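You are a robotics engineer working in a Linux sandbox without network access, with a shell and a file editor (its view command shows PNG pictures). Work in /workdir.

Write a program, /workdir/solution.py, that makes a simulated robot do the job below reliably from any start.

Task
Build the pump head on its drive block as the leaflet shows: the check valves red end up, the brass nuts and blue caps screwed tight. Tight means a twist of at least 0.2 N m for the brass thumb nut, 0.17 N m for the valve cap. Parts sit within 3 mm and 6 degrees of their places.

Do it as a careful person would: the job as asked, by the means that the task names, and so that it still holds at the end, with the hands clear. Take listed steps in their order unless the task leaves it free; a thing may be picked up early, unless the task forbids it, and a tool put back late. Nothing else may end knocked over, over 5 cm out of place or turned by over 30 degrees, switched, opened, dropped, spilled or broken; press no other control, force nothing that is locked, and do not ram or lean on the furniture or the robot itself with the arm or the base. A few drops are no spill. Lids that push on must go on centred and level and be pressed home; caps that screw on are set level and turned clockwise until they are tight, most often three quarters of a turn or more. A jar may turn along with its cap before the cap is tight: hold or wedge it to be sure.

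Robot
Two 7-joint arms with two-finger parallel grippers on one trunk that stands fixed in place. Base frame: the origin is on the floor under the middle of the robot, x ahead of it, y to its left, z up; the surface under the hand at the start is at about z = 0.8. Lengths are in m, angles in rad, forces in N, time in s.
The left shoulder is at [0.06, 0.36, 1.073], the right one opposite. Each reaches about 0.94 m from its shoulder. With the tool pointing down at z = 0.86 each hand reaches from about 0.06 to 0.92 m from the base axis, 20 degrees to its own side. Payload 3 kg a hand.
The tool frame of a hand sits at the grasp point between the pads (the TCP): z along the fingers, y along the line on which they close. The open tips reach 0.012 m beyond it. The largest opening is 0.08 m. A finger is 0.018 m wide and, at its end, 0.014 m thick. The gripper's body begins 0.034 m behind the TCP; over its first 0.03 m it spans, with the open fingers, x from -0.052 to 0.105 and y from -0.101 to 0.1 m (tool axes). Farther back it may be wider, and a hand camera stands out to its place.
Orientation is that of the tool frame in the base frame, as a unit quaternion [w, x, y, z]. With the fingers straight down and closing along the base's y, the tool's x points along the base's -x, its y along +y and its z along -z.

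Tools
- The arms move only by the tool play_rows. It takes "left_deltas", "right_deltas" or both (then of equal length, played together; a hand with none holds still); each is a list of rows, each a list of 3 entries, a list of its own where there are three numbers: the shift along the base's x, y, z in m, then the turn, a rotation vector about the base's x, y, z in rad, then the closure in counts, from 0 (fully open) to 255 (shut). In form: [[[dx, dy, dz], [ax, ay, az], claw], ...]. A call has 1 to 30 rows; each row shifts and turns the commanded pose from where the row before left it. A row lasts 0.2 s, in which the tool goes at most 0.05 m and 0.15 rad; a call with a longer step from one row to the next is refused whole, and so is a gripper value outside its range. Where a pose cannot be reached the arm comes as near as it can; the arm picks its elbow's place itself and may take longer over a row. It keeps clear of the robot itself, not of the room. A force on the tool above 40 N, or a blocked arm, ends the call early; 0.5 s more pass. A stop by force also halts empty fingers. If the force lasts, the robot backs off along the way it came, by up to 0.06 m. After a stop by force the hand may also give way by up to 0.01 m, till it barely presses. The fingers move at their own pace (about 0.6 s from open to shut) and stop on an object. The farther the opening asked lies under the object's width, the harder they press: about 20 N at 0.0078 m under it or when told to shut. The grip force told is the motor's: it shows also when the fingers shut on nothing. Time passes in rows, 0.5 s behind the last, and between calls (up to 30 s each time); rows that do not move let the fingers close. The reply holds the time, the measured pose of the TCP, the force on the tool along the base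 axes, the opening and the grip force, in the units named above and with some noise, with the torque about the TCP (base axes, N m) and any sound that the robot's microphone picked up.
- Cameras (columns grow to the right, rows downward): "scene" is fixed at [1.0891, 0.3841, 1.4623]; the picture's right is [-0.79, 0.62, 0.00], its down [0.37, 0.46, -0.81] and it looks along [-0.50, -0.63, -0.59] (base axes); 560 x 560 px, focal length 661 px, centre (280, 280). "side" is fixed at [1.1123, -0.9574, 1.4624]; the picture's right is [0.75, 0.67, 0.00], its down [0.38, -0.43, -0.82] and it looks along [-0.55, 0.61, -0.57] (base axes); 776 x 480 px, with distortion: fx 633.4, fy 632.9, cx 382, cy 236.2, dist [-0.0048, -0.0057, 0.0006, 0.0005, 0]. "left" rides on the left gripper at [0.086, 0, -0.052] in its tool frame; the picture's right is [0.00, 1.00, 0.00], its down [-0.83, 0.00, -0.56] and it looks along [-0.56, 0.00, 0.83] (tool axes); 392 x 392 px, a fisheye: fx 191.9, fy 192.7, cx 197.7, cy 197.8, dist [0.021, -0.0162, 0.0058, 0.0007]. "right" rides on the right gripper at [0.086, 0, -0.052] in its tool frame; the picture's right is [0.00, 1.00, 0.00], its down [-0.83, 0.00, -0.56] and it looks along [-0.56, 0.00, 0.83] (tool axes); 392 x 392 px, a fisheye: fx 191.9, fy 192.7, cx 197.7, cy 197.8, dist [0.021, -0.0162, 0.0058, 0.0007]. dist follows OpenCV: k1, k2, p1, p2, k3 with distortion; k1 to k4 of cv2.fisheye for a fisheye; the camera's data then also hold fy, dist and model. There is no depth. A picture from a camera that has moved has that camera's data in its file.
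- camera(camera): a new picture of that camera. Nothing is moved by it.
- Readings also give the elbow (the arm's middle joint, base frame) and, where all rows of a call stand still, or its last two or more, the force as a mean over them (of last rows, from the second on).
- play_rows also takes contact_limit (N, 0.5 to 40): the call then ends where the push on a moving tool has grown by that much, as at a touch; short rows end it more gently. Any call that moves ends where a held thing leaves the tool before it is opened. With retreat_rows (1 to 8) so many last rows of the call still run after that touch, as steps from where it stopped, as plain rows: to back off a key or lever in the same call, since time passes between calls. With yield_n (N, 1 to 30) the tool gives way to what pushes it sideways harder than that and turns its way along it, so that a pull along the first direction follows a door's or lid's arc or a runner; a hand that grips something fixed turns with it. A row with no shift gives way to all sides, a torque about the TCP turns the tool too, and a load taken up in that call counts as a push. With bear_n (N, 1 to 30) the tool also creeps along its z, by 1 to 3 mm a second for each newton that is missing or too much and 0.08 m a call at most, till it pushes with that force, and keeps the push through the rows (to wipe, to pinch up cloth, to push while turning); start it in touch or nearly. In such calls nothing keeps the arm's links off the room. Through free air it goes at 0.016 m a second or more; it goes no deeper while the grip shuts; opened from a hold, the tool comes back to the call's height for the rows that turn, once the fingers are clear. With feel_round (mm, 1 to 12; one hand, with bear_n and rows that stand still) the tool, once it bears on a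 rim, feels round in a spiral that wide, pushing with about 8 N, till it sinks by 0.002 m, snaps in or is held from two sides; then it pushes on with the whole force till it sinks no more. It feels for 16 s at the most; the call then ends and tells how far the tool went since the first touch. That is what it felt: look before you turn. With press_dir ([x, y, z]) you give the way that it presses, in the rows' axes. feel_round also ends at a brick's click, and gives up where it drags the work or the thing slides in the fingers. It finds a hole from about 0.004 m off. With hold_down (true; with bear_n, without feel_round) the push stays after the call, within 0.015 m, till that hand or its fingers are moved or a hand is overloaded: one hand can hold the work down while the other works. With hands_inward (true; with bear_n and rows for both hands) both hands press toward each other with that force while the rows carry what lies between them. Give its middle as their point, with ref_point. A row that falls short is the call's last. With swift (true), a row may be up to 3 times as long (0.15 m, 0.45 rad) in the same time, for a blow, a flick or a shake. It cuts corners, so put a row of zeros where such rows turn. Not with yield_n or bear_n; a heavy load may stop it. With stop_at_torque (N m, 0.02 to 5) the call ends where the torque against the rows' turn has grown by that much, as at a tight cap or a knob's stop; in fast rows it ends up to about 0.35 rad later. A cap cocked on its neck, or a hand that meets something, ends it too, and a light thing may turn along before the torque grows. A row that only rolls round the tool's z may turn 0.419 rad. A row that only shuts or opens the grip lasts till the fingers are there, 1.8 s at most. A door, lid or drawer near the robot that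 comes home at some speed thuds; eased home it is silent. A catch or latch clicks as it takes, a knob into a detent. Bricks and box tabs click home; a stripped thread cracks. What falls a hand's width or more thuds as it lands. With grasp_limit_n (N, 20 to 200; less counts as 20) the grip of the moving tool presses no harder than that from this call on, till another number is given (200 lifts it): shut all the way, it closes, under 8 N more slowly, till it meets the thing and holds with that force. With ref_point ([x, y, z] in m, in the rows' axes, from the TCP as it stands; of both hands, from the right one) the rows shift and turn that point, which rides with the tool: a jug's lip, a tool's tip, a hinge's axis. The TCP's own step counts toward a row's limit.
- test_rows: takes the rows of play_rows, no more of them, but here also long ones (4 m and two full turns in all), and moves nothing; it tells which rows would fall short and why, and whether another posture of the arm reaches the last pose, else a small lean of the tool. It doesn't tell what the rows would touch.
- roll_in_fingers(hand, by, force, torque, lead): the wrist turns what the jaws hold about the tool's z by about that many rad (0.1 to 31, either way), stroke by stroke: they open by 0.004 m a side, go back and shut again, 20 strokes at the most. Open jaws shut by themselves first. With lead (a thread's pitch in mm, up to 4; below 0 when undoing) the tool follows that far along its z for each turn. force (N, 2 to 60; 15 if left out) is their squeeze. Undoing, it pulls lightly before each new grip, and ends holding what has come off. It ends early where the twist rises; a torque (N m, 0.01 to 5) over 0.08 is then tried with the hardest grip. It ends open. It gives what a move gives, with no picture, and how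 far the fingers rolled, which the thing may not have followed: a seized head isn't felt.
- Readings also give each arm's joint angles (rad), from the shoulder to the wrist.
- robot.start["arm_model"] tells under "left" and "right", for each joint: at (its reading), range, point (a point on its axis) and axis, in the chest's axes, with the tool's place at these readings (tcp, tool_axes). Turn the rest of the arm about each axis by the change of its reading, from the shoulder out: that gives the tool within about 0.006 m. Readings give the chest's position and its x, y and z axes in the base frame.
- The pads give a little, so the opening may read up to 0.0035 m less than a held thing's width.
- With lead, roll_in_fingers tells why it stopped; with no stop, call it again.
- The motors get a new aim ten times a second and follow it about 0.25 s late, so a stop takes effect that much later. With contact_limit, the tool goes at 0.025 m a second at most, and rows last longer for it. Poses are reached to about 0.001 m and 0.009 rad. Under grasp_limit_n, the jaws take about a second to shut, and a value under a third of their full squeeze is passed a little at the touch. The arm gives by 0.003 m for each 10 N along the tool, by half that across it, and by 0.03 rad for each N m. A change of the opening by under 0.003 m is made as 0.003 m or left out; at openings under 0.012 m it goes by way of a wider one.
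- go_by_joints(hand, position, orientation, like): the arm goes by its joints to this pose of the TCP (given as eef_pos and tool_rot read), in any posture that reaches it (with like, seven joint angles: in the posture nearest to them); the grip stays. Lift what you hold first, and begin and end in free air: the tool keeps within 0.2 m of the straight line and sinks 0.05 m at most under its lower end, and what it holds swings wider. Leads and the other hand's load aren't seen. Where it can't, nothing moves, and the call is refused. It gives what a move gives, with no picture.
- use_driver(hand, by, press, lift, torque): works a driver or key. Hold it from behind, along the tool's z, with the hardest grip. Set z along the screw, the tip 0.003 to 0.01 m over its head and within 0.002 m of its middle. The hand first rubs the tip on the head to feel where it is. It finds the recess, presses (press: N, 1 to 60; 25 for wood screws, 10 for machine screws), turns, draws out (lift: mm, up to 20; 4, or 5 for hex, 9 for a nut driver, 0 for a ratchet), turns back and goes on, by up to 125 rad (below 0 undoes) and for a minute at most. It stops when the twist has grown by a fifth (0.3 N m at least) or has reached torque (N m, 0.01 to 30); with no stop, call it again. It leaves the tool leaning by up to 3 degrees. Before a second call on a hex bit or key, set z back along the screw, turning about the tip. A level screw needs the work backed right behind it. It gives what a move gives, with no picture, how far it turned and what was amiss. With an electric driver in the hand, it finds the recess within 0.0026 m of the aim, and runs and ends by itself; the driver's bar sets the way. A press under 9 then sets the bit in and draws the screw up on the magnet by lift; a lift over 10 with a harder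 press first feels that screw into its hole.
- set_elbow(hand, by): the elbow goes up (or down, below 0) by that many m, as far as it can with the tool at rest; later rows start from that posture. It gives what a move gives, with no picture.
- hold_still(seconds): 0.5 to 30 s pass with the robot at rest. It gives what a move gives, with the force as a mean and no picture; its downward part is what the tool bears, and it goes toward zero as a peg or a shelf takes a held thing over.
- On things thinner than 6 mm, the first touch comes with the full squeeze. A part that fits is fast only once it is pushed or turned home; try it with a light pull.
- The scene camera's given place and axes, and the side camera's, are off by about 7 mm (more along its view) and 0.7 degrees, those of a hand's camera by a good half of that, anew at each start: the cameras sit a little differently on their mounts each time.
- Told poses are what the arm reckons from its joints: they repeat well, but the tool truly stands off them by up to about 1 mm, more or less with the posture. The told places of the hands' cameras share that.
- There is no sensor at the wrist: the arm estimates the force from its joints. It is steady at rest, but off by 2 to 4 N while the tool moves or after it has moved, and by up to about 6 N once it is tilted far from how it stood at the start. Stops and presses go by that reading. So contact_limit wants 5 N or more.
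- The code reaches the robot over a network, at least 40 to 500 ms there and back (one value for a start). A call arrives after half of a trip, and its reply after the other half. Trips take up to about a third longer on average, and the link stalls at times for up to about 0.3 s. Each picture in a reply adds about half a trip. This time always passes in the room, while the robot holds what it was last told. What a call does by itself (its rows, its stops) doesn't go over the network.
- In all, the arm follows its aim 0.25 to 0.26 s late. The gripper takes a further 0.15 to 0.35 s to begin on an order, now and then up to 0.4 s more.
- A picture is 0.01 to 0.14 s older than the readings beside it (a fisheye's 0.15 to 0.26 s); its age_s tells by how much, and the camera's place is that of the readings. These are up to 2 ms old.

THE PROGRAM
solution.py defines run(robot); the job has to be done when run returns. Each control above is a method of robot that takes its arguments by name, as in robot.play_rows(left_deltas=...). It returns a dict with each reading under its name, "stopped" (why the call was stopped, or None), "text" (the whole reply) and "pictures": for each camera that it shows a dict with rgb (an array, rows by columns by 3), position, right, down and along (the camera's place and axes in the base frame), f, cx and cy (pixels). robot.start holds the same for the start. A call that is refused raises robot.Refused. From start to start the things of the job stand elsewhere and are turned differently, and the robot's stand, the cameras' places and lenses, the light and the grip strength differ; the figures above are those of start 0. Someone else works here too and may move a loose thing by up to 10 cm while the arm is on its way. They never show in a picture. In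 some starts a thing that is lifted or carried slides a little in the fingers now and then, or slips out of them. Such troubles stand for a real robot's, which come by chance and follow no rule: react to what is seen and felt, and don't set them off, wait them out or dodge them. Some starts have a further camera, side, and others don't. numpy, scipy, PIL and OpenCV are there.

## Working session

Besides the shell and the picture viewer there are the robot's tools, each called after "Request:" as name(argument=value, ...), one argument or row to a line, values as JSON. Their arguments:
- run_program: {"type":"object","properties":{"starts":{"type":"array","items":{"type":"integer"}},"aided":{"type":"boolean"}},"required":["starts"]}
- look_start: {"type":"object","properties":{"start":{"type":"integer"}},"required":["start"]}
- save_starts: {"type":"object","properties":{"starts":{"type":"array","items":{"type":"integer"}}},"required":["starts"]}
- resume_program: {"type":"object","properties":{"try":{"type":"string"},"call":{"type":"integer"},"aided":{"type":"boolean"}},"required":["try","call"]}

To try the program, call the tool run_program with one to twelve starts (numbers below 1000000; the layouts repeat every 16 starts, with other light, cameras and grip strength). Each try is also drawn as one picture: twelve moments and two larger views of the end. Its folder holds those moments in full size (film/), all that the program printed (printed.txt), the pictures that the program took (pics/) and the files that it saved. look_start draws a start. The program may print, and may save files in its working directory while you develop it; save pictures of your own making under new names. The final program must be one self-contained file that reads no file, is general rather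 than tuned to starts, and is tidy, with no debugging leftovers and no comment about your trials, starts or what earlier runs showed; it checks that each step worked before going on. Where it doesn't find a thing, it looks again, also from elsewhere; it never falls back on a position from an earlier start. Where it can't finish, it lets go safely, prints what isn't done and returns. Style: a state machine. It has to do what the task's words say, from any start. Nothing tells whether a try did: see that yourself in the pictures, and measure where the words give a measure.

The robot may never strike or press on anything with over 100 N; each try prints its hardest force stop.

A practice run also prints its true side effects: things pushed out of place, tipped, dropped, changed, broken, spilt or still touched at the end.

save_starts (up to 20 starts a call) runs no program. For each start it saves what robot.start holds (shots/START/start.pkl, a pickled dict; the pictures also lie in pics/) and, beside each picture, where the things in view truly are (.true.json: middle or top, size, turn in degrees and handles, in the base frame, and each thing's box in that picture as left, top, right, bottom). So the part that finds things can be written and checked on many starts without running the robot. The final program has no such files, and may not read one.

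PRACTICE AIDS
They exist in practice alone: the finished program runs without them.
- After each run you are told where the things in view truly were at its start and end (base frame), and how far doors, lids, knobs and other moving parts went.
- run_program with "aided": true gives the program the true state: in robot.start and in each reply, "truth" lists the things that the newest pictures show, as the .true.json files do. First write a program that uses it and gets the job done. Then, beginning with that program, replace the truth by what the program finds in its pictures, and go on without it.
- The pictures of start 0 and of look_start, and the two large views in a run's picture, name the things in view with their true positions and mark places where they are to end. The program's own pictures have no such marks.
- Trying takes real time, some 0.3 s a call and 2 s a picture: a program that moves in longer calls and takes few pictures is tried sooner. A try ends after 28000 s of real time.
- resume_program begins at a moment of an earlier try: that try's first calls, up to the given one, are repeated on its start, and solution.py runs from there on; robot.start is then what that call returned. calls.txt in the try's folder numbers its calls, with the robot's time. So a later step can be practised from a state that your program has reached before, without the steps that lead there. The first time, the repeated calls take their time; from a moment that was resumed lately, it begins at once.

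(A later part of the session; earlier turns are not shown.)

```bash
cd /workdir && ls -la . src dev runs | head -100 && wc -l src/*.py dev/*.py
```

```text
.:
total 76
drwxr-xr-x 10 agent agent  4096 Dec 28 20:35 .
drwxr-xr-x 22 root  root   4096 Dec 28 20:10 ..
drwxr-xr-x  2 agent agent  4096 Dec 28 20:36 __pycache__
drwxr-xr-x  2 agent agent  4096 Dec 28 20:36 dev
drwxr-xr-x  2 agent agent  4096 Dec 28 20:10 pics
drwxr-xr-x 10 agent agent  4096 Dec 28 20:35 runs
drwxr-xr-x 18 agent agent  4096 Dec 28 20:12 shots
-rw-r--r--  1 agent agent 35145 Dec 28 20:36 solution.py
drwxr-xr-x  2 agent agent  4096 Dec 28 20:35 src
drwxr-xr-x  3 agent agent  4096 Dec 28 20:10 start0
drwxr-xr-x  2 agent agent  4096 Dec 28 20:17 v

dev:
total 84
drwxr-xr-x  2 agent agent  4096 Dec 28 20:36 .
drwxr-xr-x 10 agent agent  4096 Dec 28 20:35 ..
-rw-r--r--  1 agent agent  1534 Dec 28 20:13 base.py
-rwxr-xr-x  1 agent agent   177 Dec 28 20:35 build.sh
-rw-r--r--  1 agent agent   196 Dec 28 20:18 corr0.pkl
-rw-r--r--  1 agent agent  1961 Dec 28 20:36 e_high.py
-rw-r--r--  1 agent agent   930 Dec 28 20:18 f1.py
-rw-r--r--  1 agent agent  2960 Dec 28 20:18 f2.py
-rw-r--r--  1 agent agent 31812 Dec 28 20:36 lib.py
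-rw-r--r--  1 agent agent  4837 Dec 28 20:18 m0.py
-rw-r--r--  1 agent agent  1688 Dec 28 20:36 mock.py
-rw-r--r--  1 agent agent  1372 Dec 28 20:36 rec.py
-rw-r--r--  1 agent agent   739 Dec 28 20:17 show.py

runs:
total 40
drwxr-xr-x 10 agent agent 4096 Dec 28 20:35 .
drwxr-xr-x 10 agent agent 4096 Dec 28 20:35 ..
drwxr-xr-x  4 agent agent 4096 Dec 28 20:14 002_start4
drwxr-xr-x  4 agent agent 4096 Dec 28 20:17 003_start0
drwxr-xr-x  4 agent agent 4096 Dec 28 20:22 004_start0
drwxr-xr-x  4 agent agent 4096 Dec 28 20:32 005_start0
drwxr-xr-x  4 agent agent 4096 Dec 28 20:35 006_start0
drwxr-xr-x  4 agent agent 4096 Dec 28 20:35 006_start1
drwxr-xr-x  4 agent agent 4096 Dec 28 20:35 006_start6
drwxr-xr-x  4 agent agent 4096 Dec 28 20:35 006_start7

src:
total 48
drwxr-xr-x  2 agent agent  4096 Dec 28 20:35 .
drwxr-xr-x 10 agent agent  4096 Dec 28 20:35 ..
-rw-r--r--  1 agent agent  1946 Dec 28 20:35 00_head.py
-rw-r--r--  1 agent agent  8850 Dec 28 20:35 10_shapes.py
-rw-r--r--  1 agent agent  9313 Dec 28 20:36 20_view.py
-rw-r--r--  1 agent agent 11703 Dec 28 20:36 40_arm.py
   76 src/00_head.py
  209 src/10_shapes.py
  198 src/20_view.py
  260 src/40_arm.py
   29 dev/base.py
   36 dev/e_high.py
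   13 dev/f1.py
   38 dev/f2.py
  743 dev/lib.py
   77 dev/m0.py
   28 dev/mock.py
   26 dev/rec.py
   13 dev/show.py
 1746 total
```

```bash
cd /workdir && cat src/00_head.py src/10_shapes.py
```

```text
"""Builds the pump head on its drive block, in the order of the leaflet.

The hand cameras find the parts by their colours and outlines, and are calibrated on the
drive block.  A state machine then takes each part through the same stages: locate it, bring
it within easy reach if need be, pick it, fit it, and check the result.
Lengths are in metres, angles in radians, poses are 4 x 4 matrices in the base frame.
"""
import itertools
import math

import cv2
import numpy as np
from scipy.spatial.transform import Rotation

BENCH = 0.8
UP = np.array([0.0, 0.0, 1.0])


class Trouble(Exception):
    """A step did not go as planned."""


# ---------------------------------------------------------------------------- geometry

def frame(shift=(0, 0, 0), turn=(0, 0, 0)):
    pose = np.eye(4)
    pose[:3, :3] = Rotation.from_rotvec(turn).as_matrix()
    pose[:3, 3] = shift
    return pose


def upright(x, y, z, yaw=0.0):
    return frame((x, y, z), (0, 0, yaw))


def inverse(pose):
    return np.linalg.inv(pose)


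def apply(pose, points):
    return np.asarray(points) @ pose[:3, :3].T + pose[:3, 3]


def nudged(pose, shift=(0, 0, 0), turn=(0, 0, 0), about=None):
    """The pose turned about a point (its own origin if none) and shifted, in base axes."""
    about = pose[:3, 3] if about is None else about
    return frame(about + np.asarray(shift), turn) @ frame(-about) @ pose


def turn_between(a, b):
    return Rotation.from_matrix(b[:3, :3] @ a[:3, :3].T).as_rotvec()


def yaw_of(pose):
    return math.atan2(pose[1, 0], pose[0, 0])


def tilt_of(pose):
    return math.acos(min(1.0, max(-1.0, pose[2, 2])))


def wrap(angle):
    return (angle + math.pi) % math.tau - math.pi


def norm(vectors):
    return np.linalg.norm(vectors, axis=-1)


def unit(vectors):
    return vectors / (norm(vectors)[..., None] + 1e-12)


def heading(angle):
    return np.stack([np.cos(angle), np.sin(angle), np.zeros_like(angle, dtype=float)], -1)


# ---------------------------------------------------------------------------- shapes

def ring(radius, z, pitch):
    """Points on a circle, with their tangents and outward normals."""
    count = max(12, round(math.tau * radius / pitch))
    out = heading(np.arange(count) * math.tau / count)
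    return radius * out + z * UP, np.cross(UP, out), out


def segment(a, b, out, pitch):
    """Points on a line, with their tangents and outward normals."""
    count = max(2, round(norm(b - a) / pitch))
    along = (np.arange(count)[:, None] + 0.5) / count
    return a + along * (b - a), np.tile(unit(b - a), (count, 1)), np.tile(out, (count, 1))


def slab(start, step, low, high):
    """Where start + t * step enters and leaves the interval from low to high."""
    step = np.where(np.abs(step) < 1e-9, 1e-9, step)
    a, b = (low - start) / step, (high - start) / step
    return np.minimum(a, b), np.maximum(a, b)


class Box:
    """A box on the z axis of its place.  `edges` names the outlines that show well."""
    dark = False

    def __init__(self, length, width, z0, z1, edges="", place=None, pitch=0.004):
        self.low = np.array([-length / 2, -width / 2, z0])
        self.high = np.array([length / 2, width / 2, z1])
        self.edges, self.pitch = edges.split(), pitch
        self.place = np.eye(4) if place is None else place

    def outline(self, eye):
        for name, z in (("top", self.high[2]), ("foot", self.low[2])):
            if name not in self.edges:
                continue
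            for out in heading(np.arange(4) * math.pi / 2):
                along = np.cross(UP, out)
                middle = out * self.high + z * UP
                half = along * (abs(along @ self.high) - 0.005)
                yield segment(middle - half, middle + half, out, self.pitch)

    def hides(self, points, eye, grown):
        enter, leave = slab(points, eye - points, self.low - grown, self.high + grown)
        return np.maximum(enter.max(1), 0) < np.minimum(leave.min(1), 1)

    def cloud(self):
        counts = np.ceil((self.high - self.low) / (2 * self.pitch)).astype(int) + 1
        grid = np.array(list(itertools.product(*map(np.linspace, self.low, self.high, counts))))
        return grid[(np.isclose(grid, self.low) | np.isclose(grid, self.high)).any(1)]


class Rod:
    """A cylinder along the z axis of its place."""
    dark = False

    def __init__(self, x, radius, z0, z1, edges="", turn=(0, 0, 0), z=0.0):
        self.radius, self.z0, self.z1, self.edges = radius, z0, z1, edges.split()
        self.place = frame((x, 0, z), turn)

    def outline(self, eye):
        if "top" in self.edges:
            yield ring(self.radius, self.z1, 0.002)
        if "foot" in self.edges:
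            yield ring(self.radius, self.z0, 0.002)
        away = math.hypot(eye[0], eye[1])
        if "side" in self.edges and away > 2 * self.radius:
            for sign in (-1, 1):
                out = heading(math.atan2(eye[1], eye[0]) + sign * math.acos(self.radius / away))
                foot = out * self.radius
                yield segment(foot + self.z0 * UP, foot + self.z1 * UP, out, 0.003)

    def hides(self, points, eye, grown):
        step = eye - points
        enter, leave = slab(points[:, 2], step[:, 2], self.z0 - grown, self.z1 + grown)
        a = (step[:, :2] ** 2).sum(1) + 1e-12
        b = (step[:, :2] * points[:, :2]).sum(1) / a
        root = b * b - ((points[:, :2] ** 2).sum(1) - (self.radius + grown) ** 2) / a
        half = np.sqrt(np.maximum(root, 0))
        enter = np.maximum(np.maximum(enter, -b - half), 0)
        return (root > 0) & (enter < np.minimum(np.minimum(leave, half - b), 1))

    def cloud(self):
        levels = np.linspace(self.z0, self.z1, math.ceil((self.z1 - self.z0) / 0.008) + 1)
        return np.vstack([ring(self.radius, z, 0.005)[0] for z in levels])


class Hole:
    """The dark mouth of a bore in a face that looks up (or down)."""
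    dark = True

    def __init__(self, x, radius, z, facing=1):
        self.radius, self.facing, self.place = radius, facing, frame((x, 0, z))

    def outline(self, eye):
        if self.facing * unit(eye)[2] > 0.35:
            yield ring(self.radius, 0.0, 0.0015)


class Shape:
    """A kind of thing: its solids and holes, and the colour of its `painted` solids."""

    def __init__(self, name, solids, holes=(), colour=None, painted=None, is_round=False):
        self.name, self.solids, self.holes = name, list(solids), list(holes)
        self.colour, self.is_round = colour, is_round
        self.painted = self.solids if painted is None else self.solids[:painted]
        self.cloud = np.vstack([apply(s.place, s.cloud()) for s in self.solids])
        self.low, self.high = self.cloud.min(0), self.cloud.max(0)
        self.middle = (self.low + self.high) / 2
        self.radius = norm(self.cloud - self.middle).max()
        self.height = self.high[2]

    def hides(self, points, eye, grown):
        hidden = np.zeros(len(points), bool)
        for solid in self.solids:
            into = inverse(solid.place)
            hidden |= solid.hides(apply(into, points), apply(into, eye), grown)
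        return hidden

    def outline(self, eye):
        """Edge points seen from `eye`, their tangents and normals, and which rim a hole."""
        found = []
        for piece in self.solids + self.holes:
            turn = piece.place[:3, :3].T
            for points, along, out in piece.outline(apply(inverse(piece.place), eye)):
                found.append((apply(piece.place, points), along @ turn, out @ turn,
                              np.full(len(points), piece.dark)))
        columns = [np.concatenate(column) for column in zip(*found)]
        shown = ~self.hides(columns[0], eye, -0.0003)
        return [column[shown] for column in columns]


BORE_X, STUD_X = 0.025, 0.068
BOTH = (-1, 1)
BLOCK = Shape(
    "drive block",
    [Box(0.2, 0.11, 0, 0.012, "top"), Box(0.16, 0.046, 0.012, 0.05, "top")]
    + [Rod(s * STUD_X, 0.0029, 0.05, 0.105, "side") for s in BOTH],
    [Hole(s * BORE_X, 0.0077, 0.05) for s in BOTH], "green", 1)
PISTON = Shape(
    "piston",
    [Rod(0, 0.0069, 0, 0.038, "top side"), Rod(0, 0.0025, 0.038, 0.066, "top side")],
    is_round=True)
PLATE = Shape(
    "wash plate", [Box(0.156, 0.032, 0, 0.018, "top")],
    [Hole(s * x, r, 0.018) for s in BOTH for x, r in ((STUD_X, 0.0034), (BORE_X, 0.003))], "tan")
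SEAL = Shape(
    "piston seal", [Rod(0, 0.0069, 0, 0.0088, "top foot side")], [Hole(0, 0.0028, 0.0088)],
    "orange", is_round=True)
HEAD = Shape(
    "pump head",
    [Box(0.156, 0.032, 0, 0.028, "top")]
    + [Rod(s * BORE_X, 0.0079, 0.028, 0.042, "top side") for s in BOTH],
    [Hole(s * x, r, z) for s in BOTH
     for x, r, z in ((STUD_X, 0.0034, 0.028), (BORE_X, 0.0053, 0.0417))])
NUT = Shape(
    "brass thumb nut", [Rod(0, 0.0128, 0.005, 0.017, "top side"), Rod(0, 0.008, 0, 0.005)],
    [Hole(0, 0.0033, 0.017)], "brass", is_round=True)
VALVE = Shape(
    "check valve",
    [Rod(0, 0.0049, 0.016, 0.024, "top foot side"), Rod(0, 0.0049, 0, 0.016, "side")],
    colour="red", painted=1, is_round=True)
CAP = Shape(
    "valve cap", [Rod(0, 0.0113, 0, 0.026, "top foot side")], [Hole(0, 0.0031, 0.0255)],
    "blue", is_round=True)
LINK = Shape(
    "link capillary",
    [Rod(s * BORE_X, 0.0065, 0.008, 0.024, "top foot side") for s in BOTH]
    + [Rod(s * BORE_X, 0.0027, 0, 0.008) for s in BOTH]
    + [Rod(s * BORE_X, 0.0015, 0.024, 0.04) for s in BOTH]
    + [Rod(0, 0.0015, -0.019, 0.019, "side", (0, math.pi / 2, 0), 0.0452)],
    colour="tan", painted=2)
POCKET_DEPTH = 0.006
PISTON_POCKETS, VALVE_POCKETS = (-0.075, -0.03), (-0.0175, 0.0175)
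PISTON_HOLDER = Shape(
    "piston holder", [Box(0.189, 0.04, 0, 0.02, "top")],
    [Hole(x, 0.004, 0.02) for x in (0.02, 0.07)], "white")
VALVE_HOLDER = Shape(
    "valve holder", [Box(0.075, 0.036, 0, 0.015, "top")],
    [Hole(x, 0.006, 0.015) for x in VALVE_POCKETS], "white")
LEAFLET = Shape(
    "leaflet",
    [Box(0.42, 0.297, -0.002, 0, "top", frame((0, -0.028, 0.133), (1.1, 0, 0)), 0.008),
     Box(0.3, 0.19, 0, 0.004, pitch=0.01), Box(0.1, 0.08, 0, 0.15, "", frame((0, 0.03, 0)), 0.01)],
    colour="white", painted=1)


class Thing:
    """One thing on the bench, in a hand or on the block."""

    def __init__(self, shape, pose):
        self.shape, self.pose = shape, pose

    @property
    def middle(self):
        return apply(self.pose, self.shape.middle)

    def cloud(self):
        return apply(self.pose, self.shape.cloud)

    def hides(self, points, eye, grown=0.0005):
        sight = unit(points - eye)
        if norm(np.cross(sight, self.middle - eye)).min(initial=1.0) > self.shape.radius:
            return np.zeros(len(points), bool)
        into = inverse(self.pose)
        return self.shape.hides(apply(into, points), apply(into, eye), grown)
```

```bash
cd /workdir && cat src/20_view.py
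```

```text
# ---------------------------------------------------------------------------- pictures

CAMERA_AT = np.array([0.0865, 0.0, -0.052])
CAMERA_SLANT = 0.597


def finger_boxes(opening):
    """The fingers in the tool frame, as (low corner, high corner)."""
    boxes = []
    for sign in BOTH:
        for wide, inner, outer, z0, z1 in ((0.0092, 0, 0.014, -0.012, 0.012),
                                           (0.0115, 0.003, 0.021, -0.018, -0.008),
                                           (0.0115, 0.003, 0.028, -0.034, -0.018)):
            y0, y1 = sorted(sign * (opening / 2 + y) for y in (inner, outer))
            boxes.append((np.array([-wide, y0, z0]), np.array([wide, y1, z1])))
    return boxes


PALM = (np.array([-0.032, -0.102, -0.1]), np.array([0.032, 0.102, -0.034]))


def sample(image, pixels, order=cv2.INTER_LINEAR):
    """The image's values at any array of pixel places."""
    flat = pixels.reshape(-1, 2).astype(np.float32)
    padded = np.zeros((max(1, math.ceil(len(flat) / 512)) * 512, 2), np.float32)
    padded[:len(flat)] = flat
    values = cv2.remap(image, padded.reshape(-1, 512, 2), None, order,
                       borderMode=cv2.BORDER_REPLICATE)
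    values = values.reshape(len(padded), -1)[:len(flat)]
    return values.reshape(pixels.shape[:-1] + image.shape[2:])


class Mount:
    """How a hand camera truly sits, against its told place: shift and turn in its own axes."""

    def __init__(self):
        self.error = np.zeros(6)
        self.pose = np.eye(4)

    def correct(self, step):
        self.error = self.error + step
        self.pose = frame(self.error[:3], self.error[3:])


class View:
    """A picture of a hand camera, with the hand's state when it was taken."""

    def __init__(self, picture, mount, tool, opening):
        left, _, right = np.linalg.svd(np.array([picture[k] for k in ("right", "down", "along")]).T)
        self.told = frame(picture["position"])
        self.told[:3, :3] = left @ right
        self.mount, self.tool, self.opening = mount, tool, opening
        self.focal = np.array([picture["f"], picture["fy"]])
        self.centre = np.array([picture["cx"], picture["cy"]])
        self.lens = np.append(np.asarray(picture["dist"])[3::-1], 1.0)
        self.rgb = np.asarray(picture["rgb"])[..., :3].astype(np.float32)
        smooth = cv2.GaussianBlur(self.rgb, (0, 0), 0.6)
        self.slopes = [cv2.Scharr(smooth, -1, *way, scale=1 / 32) for way in ((1, 0), (0, 1))]
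        self.maps = {}

    @property
    def pose(self):
        return self.told @ self.mount.pose

    @property
    def eye(self):
        return self.pose[:3, 3]

    def project(self, points):
        local = apply(inverse(self.pose), points)
        aside = np.hypot(local[..., 0], local[..., 1]) + 1e-12
        angle = np.arctan2(aside, local[..., 2])
        scale = angle * np.polyval(self.lens, angle * angle) / aside
        return local[..., :2] * scale[..., None] * self.focal + self.centre

    def shows(self, points, margin=3.0):
        """Which points lie in the picture and are not behind the hand."""
        pixels = self.project(points)
        last = np.array(self.rgb.shape[1::-1]) - 1 - margin
        shown = ((pixels > margin) & (pixels < last)).all(1)
        shown &= norm((pixels - self.centre) / self.focal) < 1.04 - margin / self.focal[0]
        into = inverse(self.tool)
        local, eye = apply(into, points[shown]), apply(into, self.eye)
        free = np.ones(len(local), bool)
        for low, high in finger_boxes(self.opening + 0.002) + [PALM]:
            enter, leave = slab(local, eye - local, low - 0.001, high + 0.001)
            free &= np.maximum(enter.max(1), 0) >= np.minimum(leave.min(1), 1)
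        shown[shown] = free
        return shown

    def edge_choices(self, pixels, normals, dark, reach):
        """Edges across each normal, within `reach` pixels: their offsets and their merits."""
        steps = np.arange(-math.ceil(2 * reach) - 1, math.ceil(2 * reach) + 2) / 2
        places = pixels[:, None] + steps[:, None] * normals[:, None]
        gx, gy = (sample(slope, places, cv2.INTER_CUBIC) for slope in self.slopes)
        nx, ny = normals[:, 0, None, None], normals[:, 1, None, None]
        across = gx * nx + gy * ny
        strength = norm(across)
        before, here, after = strength[:, :-2], strength[:, 1:-1], strength[:, 2:]
        peak = (here > before) & (here >= after)
        peak &= ~dark[:, None] | (across.sum(-1)[:, 1:-1] > 0)
        offsets = steps[1:-1] + peak * 0.25 * (after - before) / np.maximum(
            2 * here - before - after, 1e-6)
        clean = np.maximum(here - 1.2 * norm(gx * ny - gy * nx)[:, 1:-1] - 2.0, 0)
        return offsets, peak * clean / (clean + 8.0)


# ---------------------------------------------------------------------------- fitting outlines

ON_BENCH = np.array([0.01, 0.01, 0.0004, 0.002, 0.002, 0.2])
MOUNT_SPREAD = np.array([0.004] * 3 + [0.007] * 3)
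ARM_SPREAD = np.array([0.0002] * 3 + [0.0007] * 3)
PIXEL_NOISE = 0.6


class Match:
    """A thing's outline in one view, with the picture's edges near it."""

    def __init__(self, thing, view, blockers, reach):
        eye = view.eye
        points, along, out, dark = thing.shape.outline(apply(inverse(thing.pose), eye))
        points = apply(thing.pose, points)
        shown = view.shows(points)
        for other in blockers:
            if other is not thing:
                shown &= ~other.hides(points, eye)
        points, self.dark, turn = points[shown], dark[shown], thing.pose[:3, :3].T
        self.pixels = view.project(points)
        slope = (view.project(points[:, None] + 1e-5 * np.eye(3)) - self.pixels[:, None]) / 1e-5
        tangent = np.einsum("ni,nij->nj", along[shown] @ turn, slope)
        normals = unit(tangent[:, ::-1] * [1, -1])
        gain = np.einsum("nij,nj->ni", slope, normals)
        sign = np.where((gain * (out[shown] @ turn)).sum(1) < 0, -1.0, 1.0)[:, None]
        normals, gain = normals * sign, gain * sign
        self.offsets, self.merits = view.edge_choices(self.pixels, normals, self.dark, reach)
        self.by_thing = np.hstack([gain, np.cross(points - thing.middle, gain)])
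        axes = view.pose[:3, :3]
        self.by_camera = -np.hstack([gain @ axes, np.cross(points - eye, gain) @ axes])

    def pull(self, moved, blur):
        """Where the edges draw each point, once it has moved so far, and how firmly."""
        near = self.merits * np.exp(-0.5 * ((self.offsets - moved[:, None]) / blur) ** 2)
        total = near.sum(1) + 1e-9
        return (near * self.offsets).sum(1) / total, total / (total + 0.15)


def fit(things, views, spread=ON_BENCH, reach=5.0, blockers=(), calibrate=False, axes=None):
    """Moves the things till their outlines lie on the edges in the views.

    `spread` tells how far each may plausibly shift and turn, along `axes` (the base's if none).
    With `calibrate` the cameras' mounts are corrected along with them.
    """
    axes = np.kron(np.eye(2), np.eye(3) if axes is None else axes)
    mounts = list(dict.fromkeys(view.mount for view in views)) if calibrate else []
    owners = list(things) + mounts + (list(views) if len(views) > 1 else [])
    slot = {owner: np.arange(6) + 6 * i for i, owner in enumerate(owners)}
    stiffness = np.diag(np.tile(ARM_SPREAD ** -2.0, len(owners)))
    so_far = np.zeros(6 * len(owners))
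    for thing in things:
        stiffness[np.ix_(slot[thing], slot[thing])] = axes @ np.diag(spread ** -2.0) @ axes.T
    for mount in mounts:
        stiffness[slot[mount], slot[mount]] = MOUNT_SPREAD ** -2.0
        so_far[slot[mount]] = mount.error
    for span in (reach, max(2.5, reach / 2), 2.0):
        terms = []
        for thing, view in itertools.product(things, views):
            match = Match(thing, view, blockers, span)
            cameras = [owner for owner in (view.mount, view) if owner in slot]
            terms.append((match, np.concatenate([slot[o] for o in [thing] + cameras]),
                          np.hstack([match.by_thing] + [match.by_camera] * len(cameras))))
        step = np.zeros(len(so_far))
        for blur in np.geomspace(0.6 * span, 0.7, 7):
            normal, force = stiffness.copy(), -stiffness @ so_far
            for match, columns, rows in terms:
                target, weight = match.pull(rows @ step[columns], blur)
                weighted = rows.T * weight / PIXEL_NOISE ** 2
                normal[np.ix_(columns, columns)] += weighted @ rows
                force[columns] += weighted @ target
            step = np.linalg.solve(normal, force)
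        for thing in things:
            move = step[slot[thing]]
            thing.pose = nudged(thing.pose, move[:3], move[3:], thing.middle)
        for mount in mounts:
            mount.correct(step[slot[mount]])
        for owner in list(things) + mounts:
            so_far[slot[owner]] += step[slot[owner]]


def support(thing, views, blockers=()):
    """The share of the thing's outline that lies on edges in the views (0 if it hardly shows)."""
    found = []
    for view in views:
        match = Match(thing, view, blockers, 2.0)
        found.append(match.pull(np.zeros(len(match.pixels)), 0.7)[1])
    found = np.concatenate(found) if found else []
    return float(np.mean(found)) if len(found) >= 8 else 0.0
```

```bash
cd /workdir && cat src/40_arm.py
```

```text
# ---------------------------------------------------------------------------- the arms

FULL_OPENING = 0.08
UPPER_ARM, FOREARM, ELBOW_SET = 0.3266, 0.3928, 0.0825
WRIST_BACK, WRIST_ASIDE = 0.207, 0.088
HAND_BOXES = [PALM] + [(np.array(low), np.array(high)) for low, high in (
    ((-0.052, -0.025, -0.085), (-0.03, 0.025, -0.036)),
    ((0.06, -0.022, -0.09), (0.105, 0.022, -0.034)),
    ((0.03, -0.015, -0.1), (0.06, 0.015, -0.055)),
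    ((-0.085, -0.085, -0.145), (0.085, 0.085, -0.1)))]
CARRY_HEIGHT = BENCH + 0.06
HIGH = BENCH + 0.34


def pose_of(stance):
    """The tool's pose for a stance: x, y, z, the heading of its camera side, lean and roll.

    The fingers lean toward the camera side, about the line on which they close.
    """
    pose = frame(stance[:3])
    pose[:3, :3] = Rotation.from_euler("ZYX", stance[3:] * [1, -1, 1] + [0, 0, math.pi]).as_matrix()
    return pose


def stance_of(pose):
    yaw, pitch, roll = Rotation.from_matrix(pose[:3, :3]).as_euler("ZYX")
    return np.append(pose[:3, 3], [yaw, -pitch, wrap(roll - math.pi)])


def stance_at(point, yaw, lean=0.0):
    return np.append(point, [yaw, lean, 0.0])


def stance_with_eye(eye, yaw, lean):
    return stance_at(eye - apply(pose_of(stance_at((0, 0, 0), yaw, lean)), CAMERA_AT), yaw, lean)


def raised(stance, by):
    return stance + [0, 0, by, 0, 0, 0]


def between(a, b, shift=0.04, turn=0.14):
    """Evenly spaced stances from just after a up to b."""
    count = max(1, math.ceil(norm(b[:3] - a[:3]) / shift), math.ceil(norm(b[3:] - a[3:]) / turn))
    return [a + (b - a) * (i + 1) / count for i in range(count)]


def box_gap(points, low, high):
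    beyond = np.maximum(low - points, points - high)
    return norm(np.maximum(beyond, 0)) + np.minimum(beyond.max(-1), 0)


def line_gap(points, a, b):
    along = np.clip((points - a) @ (b - a) / ((b - a) @ (b - a)), 0, 1)
    return norm(points - a - along[:, None] * (b - a))


def corners(low, high):
    return np.array(list(itertools.product(*zip(low, high))))


class Arm:
    """One arm: its reach, its room to move, its moves, its grip and its camera."""

    def __init__(self, robot, side, readings):
        self.robot, self.side, self.readings = robot, side, readings
        model = robot.start["arm_model"][side]
        self.shoulder = np.add(robot.start["chest position"], model["point"][0])
        sign = math.copysign(1, np.dot(model["axis"][6], model["tool_axes"][2]))
        self.roll_range = sorted(sign * limit for limit in model["range"][6])
        self.mount = Mount()
        self.aim = self.pose
        self.claw = 0
        self.held, self.hold = None, None

    # Readings

    def reading(self, name):
        return self.readings[f"{self.side}_{name}"]

    @property
    def pose(self):
        turn = Rotation.from_quat(np.roll(self.reading("tool_rot"), -1))
        return frame(self.reading("eef_pos"), turn.as_rotvec())

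    @property
    def stance(self):
        return stance_of(self.aim)

    @property
    def opening(self):
        return self.reading("grip_width")

    def call(self, control, **arguments):
        reply = getattr(self.robot, control)(**arguments)
        self.readings.update(reply)
        if self.held:
            self.held.pose = self.pose @ self.hold
        return reply

    def look(self):
        picture = self.call("camera", camera=self.side)["pictures"][self.side]
        return View(picture, self.mount, self.pose, self.opening)

    def viewpoint(self, target, cloud, yaw, lean, slant, distance, yaw_cost=0.5):
        """The clear stance nearest to a wish: to see `target` from so far, at such a slant."""
        grid = np.array(list(itertools.product(
            yaw + np.arange(-12, 12) * math.tau / 24, {lean, -0.5, -0.25, 0.0, 0.3, 0.6, 0.8},
            {slant, -0.6, -0.3, 0.0, 0.3, 0.6, 0.9}, distance * np.array([1, 1.2, 1.5, 1.9, 2.4]))))
        off_centre = grid[:, 2] + grid[:, 1] - CAMERA_SLANT
        grid = grid[(off_centre > -0.68) & (off_centre < 0.35)]
        cost = np.abs(grid - [yaw, lean, slant, distance]) @ [yaw_cost, 1.0, 1.0, 1.5 / distance]
        for yaw, lean, slant, distance in grid[np.argsort(cost)]:
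            eye = target + distance * (math.sin(slant) * heading(yaw) + math.cos(slant) * UP)
            if norm(eye - self.shoulder) < 1.0:
                stance = stance_with_eye(eye, yaw, lean)
                if self.can_take(stance, cloud, self.opening):
                    return stance
        return None

    # Reach and room

    def posture(self, pose):
        """Wrist, elbow, stretch to spare and wrist roll to spare, with the elbow up."""
        axis = pose[:3, 2]
        hub = pose[:3, 3] - WRIST_BACK * axis
        back = self.shoulder - hub
        for _ in range(4):
            aside = unit(back - (back @ axis) * axis)
            wrist = hub + WRIST_ASIDE * aside
            span = norm(wrist - self.shoulder)
            ahead = (wrist - self.shoulder) / span
            above = unit(UP - ahead[2] * ahead)
            out = (span ** 2 + UPPER_ARM ** 2 - FOREARM ** 2) / (2 * span)
            elbow = self.shoulder + out * ahead + math.sqrt(max(UPPER_ARM ** 2 - out ** 2, 0)) * above
            back = elbow + ELBOW_SET * above - wrist
        low, high = self.roll_range
        roll = math.atan2(np.cross(aside, pose[:3, 0]) @ axis, aside @ pose[:3, 0])
        roll_spare = (high - low) / 2 - abs(wrap(roll - (high + low) / 2))
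        return wrist, elbow, min(UPPER_ARM + FOREARM - span, span - 0.26), roll_spare

    def spare_reach(self, stance):
        """How much farther the arm could stretch here; below 0 where it can't take the stance."""
        _, _, stretch, roll = self.posture(pose_of(stance))
        return stretch if roll > 0.15 else -1.0

    def room(self, stance, cloud, opening, load=True):
        """The least gap from the arm (and its load) to a cloud of points, and to the bench."""
        pose = pose_of(stance)
        boxes = HAND_BOXES + finger_boxes(opening)
        local = apply(inverse(pose), cloud)
        local = local[norm(local - [0, 0, -0.05]) < 0.2]
        gaps = [box_gap(local, low, high).min(initial=0.05) for low, high in boxes]
        floor = apply(pose, np.vstack([corners(*box) for box in boxes]))[:, 2].min() - BENCH
        if self.held and load:
            shape = self.held.shape
            inside = apply(inverse(self.hold), local)
            gaps.append(box_gap(inside, shape.low, shape.high).min(initial=0.05))
        wrist, elbow, _, _ = self.posture(pose)
        tall = cloud[cloud[:, 2] > min(wrist[2], pose[2, 3] + 0.1) - 0.12]
        across = unit(np.cross(pose[:3, 2], elbow - wrist))
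        for a, b, radius in ((apply(pose, (0, 0, -0.15)), apply(pose, (0, 0, -0.24)), 0.058),
                             (wrist - 0.06 * across, wrist + 0.06 * across, 0.072),
                             (wrist, elbow, 0.08)):
            gaps.append(line_gap(tall, a, b).min(initial=1.0) - radius)
        return min(gaps), floor

    def can_take(self, stance, cloud, opening, gap=0.012, spare=0.004):
        return self.spare_reach(stance) > spare and min(self.room(stance, cloud, opening)) > gap

    def lowest_point(self, stance):
        """The height of the finger tips, or of the load's underside."""
        tips = stance[2] - 0.015
        if not self.held:
            return tips
        return min(tips, apply(pose_of(stance) @ self.hold, self.held.shape.cloud)[:, 2].min())

    # Moves

    def play(self, stances, **options):
        """Plays rows through the stances.  Returns why the robot stopped early, or None."""
        for first in range(0, len(stances), 30):
            rows = []
            for pose in map(pose_of, stances[first:first + 30]):
                rows.append([(pose[:3, 3] - self.aim[:3, 3]).tolist(),
                             turn_between(self.aim, pose).tolist(), self.claw])
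                self.aim = pose
            reply = self.call("play_rows", **{f"{self.side}_deltas": rows}, **options)
            if reply["stopped"]:
                self.aim = self.pose
                return reply["stopped"]
        return None

    def slide(self, goal, step=0.02, **options):
        """Goes straight to a stance close by."""
        start = self.stance
        goal = np.append(goal[:3], start[3:] + wrap(goal[3:] - start[3:]))
        return self.play(between(start, goal, step), **options)

    def routes(self, start, goal):
        """Ways to a goal, the plainest first: up, across (by a further point) and down."""
        turn = wrap(goal[3] - start[3])
        ends = [np.concatenate([goal[:3], [start[3] + by], goal[4:]])
                for by in (turn, turn - math.copysign(math.tau, turn))]
        lowest = max(s[2] + max(0, CARRY_HEIGHT - self.lowest_point(s)) for s in (start, goal))
        heights = [lowest] + [z for z in BENCH + np.arange(0.1, 0.43, 0.03) if z > lowest + 0.01]
        middle = (start[:2] + goal[:2]) / 2
        inward = unit(self.shoulder[:2] - middle)
        detours = [middle + inward * a + inward[::-1] * [b, -b] for a, b in (
            (0.1, 0), (-0.1, 0), (0, 0), (0.1, 0.15), (0.1, -0.15), (-0.15, 0.15), (-0.15, -0.15))]
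        for height, end in itertools.product(heights, ends):
            first, last = raised(start, height - start[2]), raised(end, height - end[2])
            yield [first, last, end]
            for detour, share in itertools.product(detours, (1, 0, 0.5)):
                if height in heights[2::3]:
                    yield [first, np.append(detour, (first + share * (last - first))[2:]), last, end]

    def route(self, goal, cloud, start=None):
        """A way to the goal that is within reach and clear of the cloud, or None."""
        start = self.stance if start is None else start
        for points in self.routes(start, goal):
            across = points[:1] + [s for a, b in zip(points, points[1:-1]) for s in between(a, b, 0.02, 0.1)]
            upward = between(start, points[0], 0.02)[1:] + between(points[-2], points[-1], 0.02)
            if (all(self.spare_reach(s) > 0.001 for s in across + upward)
                    and all(min(self.room(s, cloud, self.opening)) > 0.01 for s in across)
                    and all(self.room(s, cloud, self.opening, False)[0] > 0 for s in upward)):
                return [start] + points
        return None

    def travel(self, goal, cloud):
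        points = self.route(goal, cloud)
        if points is None:
            raise Trouble(f"the {self.side} arm has no clear way")
        stances = []
            if norm(b - a) > 1e-4:
                stances += between(a, b, 0.04 if norm((b - a)[:2]) > 1e-4 else 0.025) + [b]
        stop = self.play(stances)
        if stop:
            raise Trouble(f"the {self.side} arm was {stop}")
        if norm(self.pose[:3, 3] - goal[:3]) > 0.006:
            self.aim = self.pose
            raise Trouble(f"the {self.side} arm fell short")

    def settle(self, goal, shift=0.0003, turn=0.004, tries=4):
        """Trims the pose in free air.  The arm ignores tiny steps, so each goes by a small hop."""
        target = pose_of(goal)
        self.slide(goal)
        for _ in range(tries):
            miss, twist = self.pose[:3, 3] - goal[:3], turn_between(target, self.pose)
            if norm(miss * [1, 1, 0.4]) < shift and norm(twist * [0.5, 0.5, 1]) < turn:
                return
            self.aim = nudged(target, 0.8 * miss, 0.8 * twist)
            self.play([goal + [0, 0, 0.003, 0.02, 0, 0], goal])

    def open_to(self, opening):
        self.claw = int(np.clip(round(255 * (1 - opening / FULL_OPENING)), 0, 255))
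        self.play([self.stance])
```

```bash
cd /workdir && cat dev/build.sh dev/rec.py dev/e_high.py dev/mock.py dev/show.py; nproc; free -g
```

```text
#!/bin/bash
# usage: build.sh [extra files...]  -> solution.py
cd /workdir; cat src/[0-9]*.py > dev/lib.py; cat dev/lib.py "$@" > solution.py; python3 -m py_compile solution.py


import pickle
REC = []
_look = Arm.look
def _rec_look(self):
    reply = self.call("camera", camera=self.side)
    picture = reply["pictures"][self.side]
    REC.append(dict(side=self.side, picture=picture, tool=self.pose, opening=self.opening, tag=getattr(Arm, 'tag', ''),
                    truth=reply.get('truth'), mount=self.mount.error.copy(), time=self.readings['time_s'],
                    held=(self.held.shape.name, self.hold.copy()) if self.held else None,
                    q=self.reading('joint angles'), elbow=self.reading('elbow')))
    view = View(picture, self.mount, self.pose, self.opening); view.index = len(REC) - 1
    return view
Arm.look = _rec_look
def save_rec(): pickle.dump(REC, open('rec.pkl', 'wb'))

SHAPES = {'pump drive block': BLOCK, 'wash plate': PLATE, 'pump head': HEAD, 'piston': PISTON, 'piston seal': SEAL, 'check valve': VALVE,
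          'link capillary': LINK, 'brass thumb nut': NUT, 'valve cap': CAP, 'leaflet': LEAFLET, 'piston holder': PISTON_HOLDER, 'check valve holder': VALVE_HOLDER}
def true_things(lists):
    out = {}
    for L in lists:
        for t in L or []:
            if t['name'] in SHAPES:
                out[(t['name'], round(t['centre'][0], 2), round(t['centre'][1], 2))] = Thing(SHAPES[t['name']], upright(*t['centre'][:2], t['foot_top_z'][0], math.radians(t['yaw'])))
    return list(out.values())

def run(robot):
    readings = dict(robot.start)
    arms = [Arm(robot, s, readings) for s in ('left', 'right')]
    none = np.zeros((0, 3))
    park = lambda a: stance_at((0.40, math.copysign(0.52, a.shoulder[1]), HIGH + 0.04), math.pi, 0.0)
    for a in arms:
        a.slide(raised(a.stance, max(0, HIGH - a.stance[2]))); a.travel(park(a), none)
    Arm.tag = 'high'
    for a in arms:
        s = math.copysign(1, a.shoulder[1])
        for x, y, yaw in ((0.45, 0.5, math.pi), (0.45, 0.15, math.pi), (0.72, 0.15, -s * 1.57), (0.72, 0.5, -s * 1.57)):
            g = stance_with_eye(np.array([x, s * y, 0]), yaw, 0.3); g[2] = HIGH
            a.travel(g, none); a.look()
        a.travel(park(a), none)
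    things = true_things([robot.start['truth']] + [r['truth'] for r in REC])
    if not any(t.shape is LEAFLET for t in things):
        things.append(Thing(LEAFLET, upright(1.0, 0.37, BENCH, -1.57)))
    cloud = np.vstack([t.cloud() for t in things])
    block = [t for t in things if t.shape is BLOCK][0]
    top = apply(block.pose, (0, 0, 0.05))
    for a in arms:
        s = math.copysign(1, a.shoulder[1])
        Arm.tag = 'cal'
        out = math.atan2(*(top - a.shoulder)[1::-1])
        for yaw, lean, slant, dist in ((-1.57, 0, 0.55, 0.17), (3.14, 0, 0.55, 0.17), (1.57, 0, 0.55, 0.17), (0.0, 0, 0.55, 0.17), (0.0, 0.5, 0, 0.2), (1.57, 0, 0, 0.14), (3.14, -0.3, 0.8, 0.2)):
            g = a.viewpoint(top, cloud, out - s * yaw, lean, slant, dist)
            if g is not None and a.route(g, cloud):
                a.travel(g, cloud); a.look()
        Arm.tag = 'low'
        for x, y in ((0.48, 0.1), (0.66, 0.1), (0.85, 0.1), (0.85, 0.33), (0.66, 0.33), (0.48, 0.33), (0.52, 0.56), (0.78, 0.56)):
            g = a.viewpoint(np.array([x, s * y, BENCH]), cloud, a.stance[3], 0.3, 0.0, 0.24, 0.1)
            if g is not None and a.route(g, cloud):
                a.travel(g, cloud); a.look()
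        a.travel(park(a), cloud)
    save_rec()
"""kinematic stand-in for the robot, to catch plain bugs before a real run"""
import pickle, json, glob, numpy as np, sys
from scipy.spatial.transform import Rotation as Rot
class Mock:
    class Refused(Exception): pass
    def __init__(s,n):
        s.start=pickle.load(open(f'/workdir/shots/{n}/start.pkl','rb'))
        s.start['truth']=[t for f in glob.glob(f'/workdir/shots/{n}/pics/*.true.json') for t in json.load(open(f))['things']]
        s.r={k:v for k,v in s.start.items() if k not in('pictures','arm_model','truth')}; s.calls=0
    def play_rows(s,**k):
        s.calls+=1
        for h in('left','right'):
            rows=k.get(h+'_deltas')
            if not rows: continue
            assert 1<=len(rows)<=30; json.dumps(rows)
            p=np.array(s.r[h+'_eef_pos']); R=Rot.from_quat(np.roll(s.r[h+'_tool_rot'],-1))
            for d,a,c in rows:
                assert np.linalg.norm(d)<=.05 and np.linalg.norm(a)<=.15,(d,a)
                p=p+d; R=Rot.from_rotvec(a)*R
            s.r[h+'_eef_pos']=p.tolist(); s.r[h+'_tool_rot']=np.roll(R.as_quat(),1).tolist(); s.r[h+'_grip_width']=.08*(1-c/255); s.r['time_s']+=.2*len(rows)+.7
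        return dict(s.r,pictures={})
    def camera(s,camera): s.calls+=1; return dict(pictures={camera:s.start['pictures'][camera]},stopped=None,text='',truth=s.start['truth'])
if __name__=='__main__':
    import runpy,time,os
    os.makedirs('/tmp/mock',exist_ok=True); os.chdir('/tmp/mock')
    g=runpy.run_path('/workdir/solution.py')
    for n in map(int,sys.argv[1:]):
        m=Mock(n); t=time.time(); g['run'](m); print(n,'calls',m.calls,'sim',round(m.r['time_s']),'cpu',round(time.time()-t,1),len(g['REC'])); g['REC'].clear()
import pickle,cv2,numpy as np
def undist(p,c3=None,f=700,W=640,H=480):
    """pinhole view looking at world point c3"""
    Rc=np.array([p['right'],p['down'],p['along']])
    a=Rc@(np.array(c3)-p['position']); a/=np.linalg.norm(a)
    r=np.cross([0,1,0],a); r/=np.linalg.norm(r); d=np.cross(a,r)
    K=np.array([[p['f'],0,p['cx']],[0,p['fy'],p['cy']],[0,0,1]])
    N=np.array([[f,0,W/2],[0,f,H/2],[0,0,1.]])
    m1,m2=cv2.fisheye.initUndistortRectifyMap(K,p['dist'],np.array([r,d,a]),N,(W,H),cv2.CV_32FC1)
    return cv2.remap(np.ascontiguousarray(p['rgb'][...,::-1]),m1,m2,cv2.INTER_CUBIC)
def grid(ims,n):
    while len(ims)%n: ims.append(np.zeros_like(ims[0]))
    return np.vstack([np.hstack(ims[i:i+n]) for i in range(0,len(ims),n)])
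2
               total        used        free      shared  buff/cache   available
Mem:               3           0           3           0           0           3
Swap:              0           0           0
```

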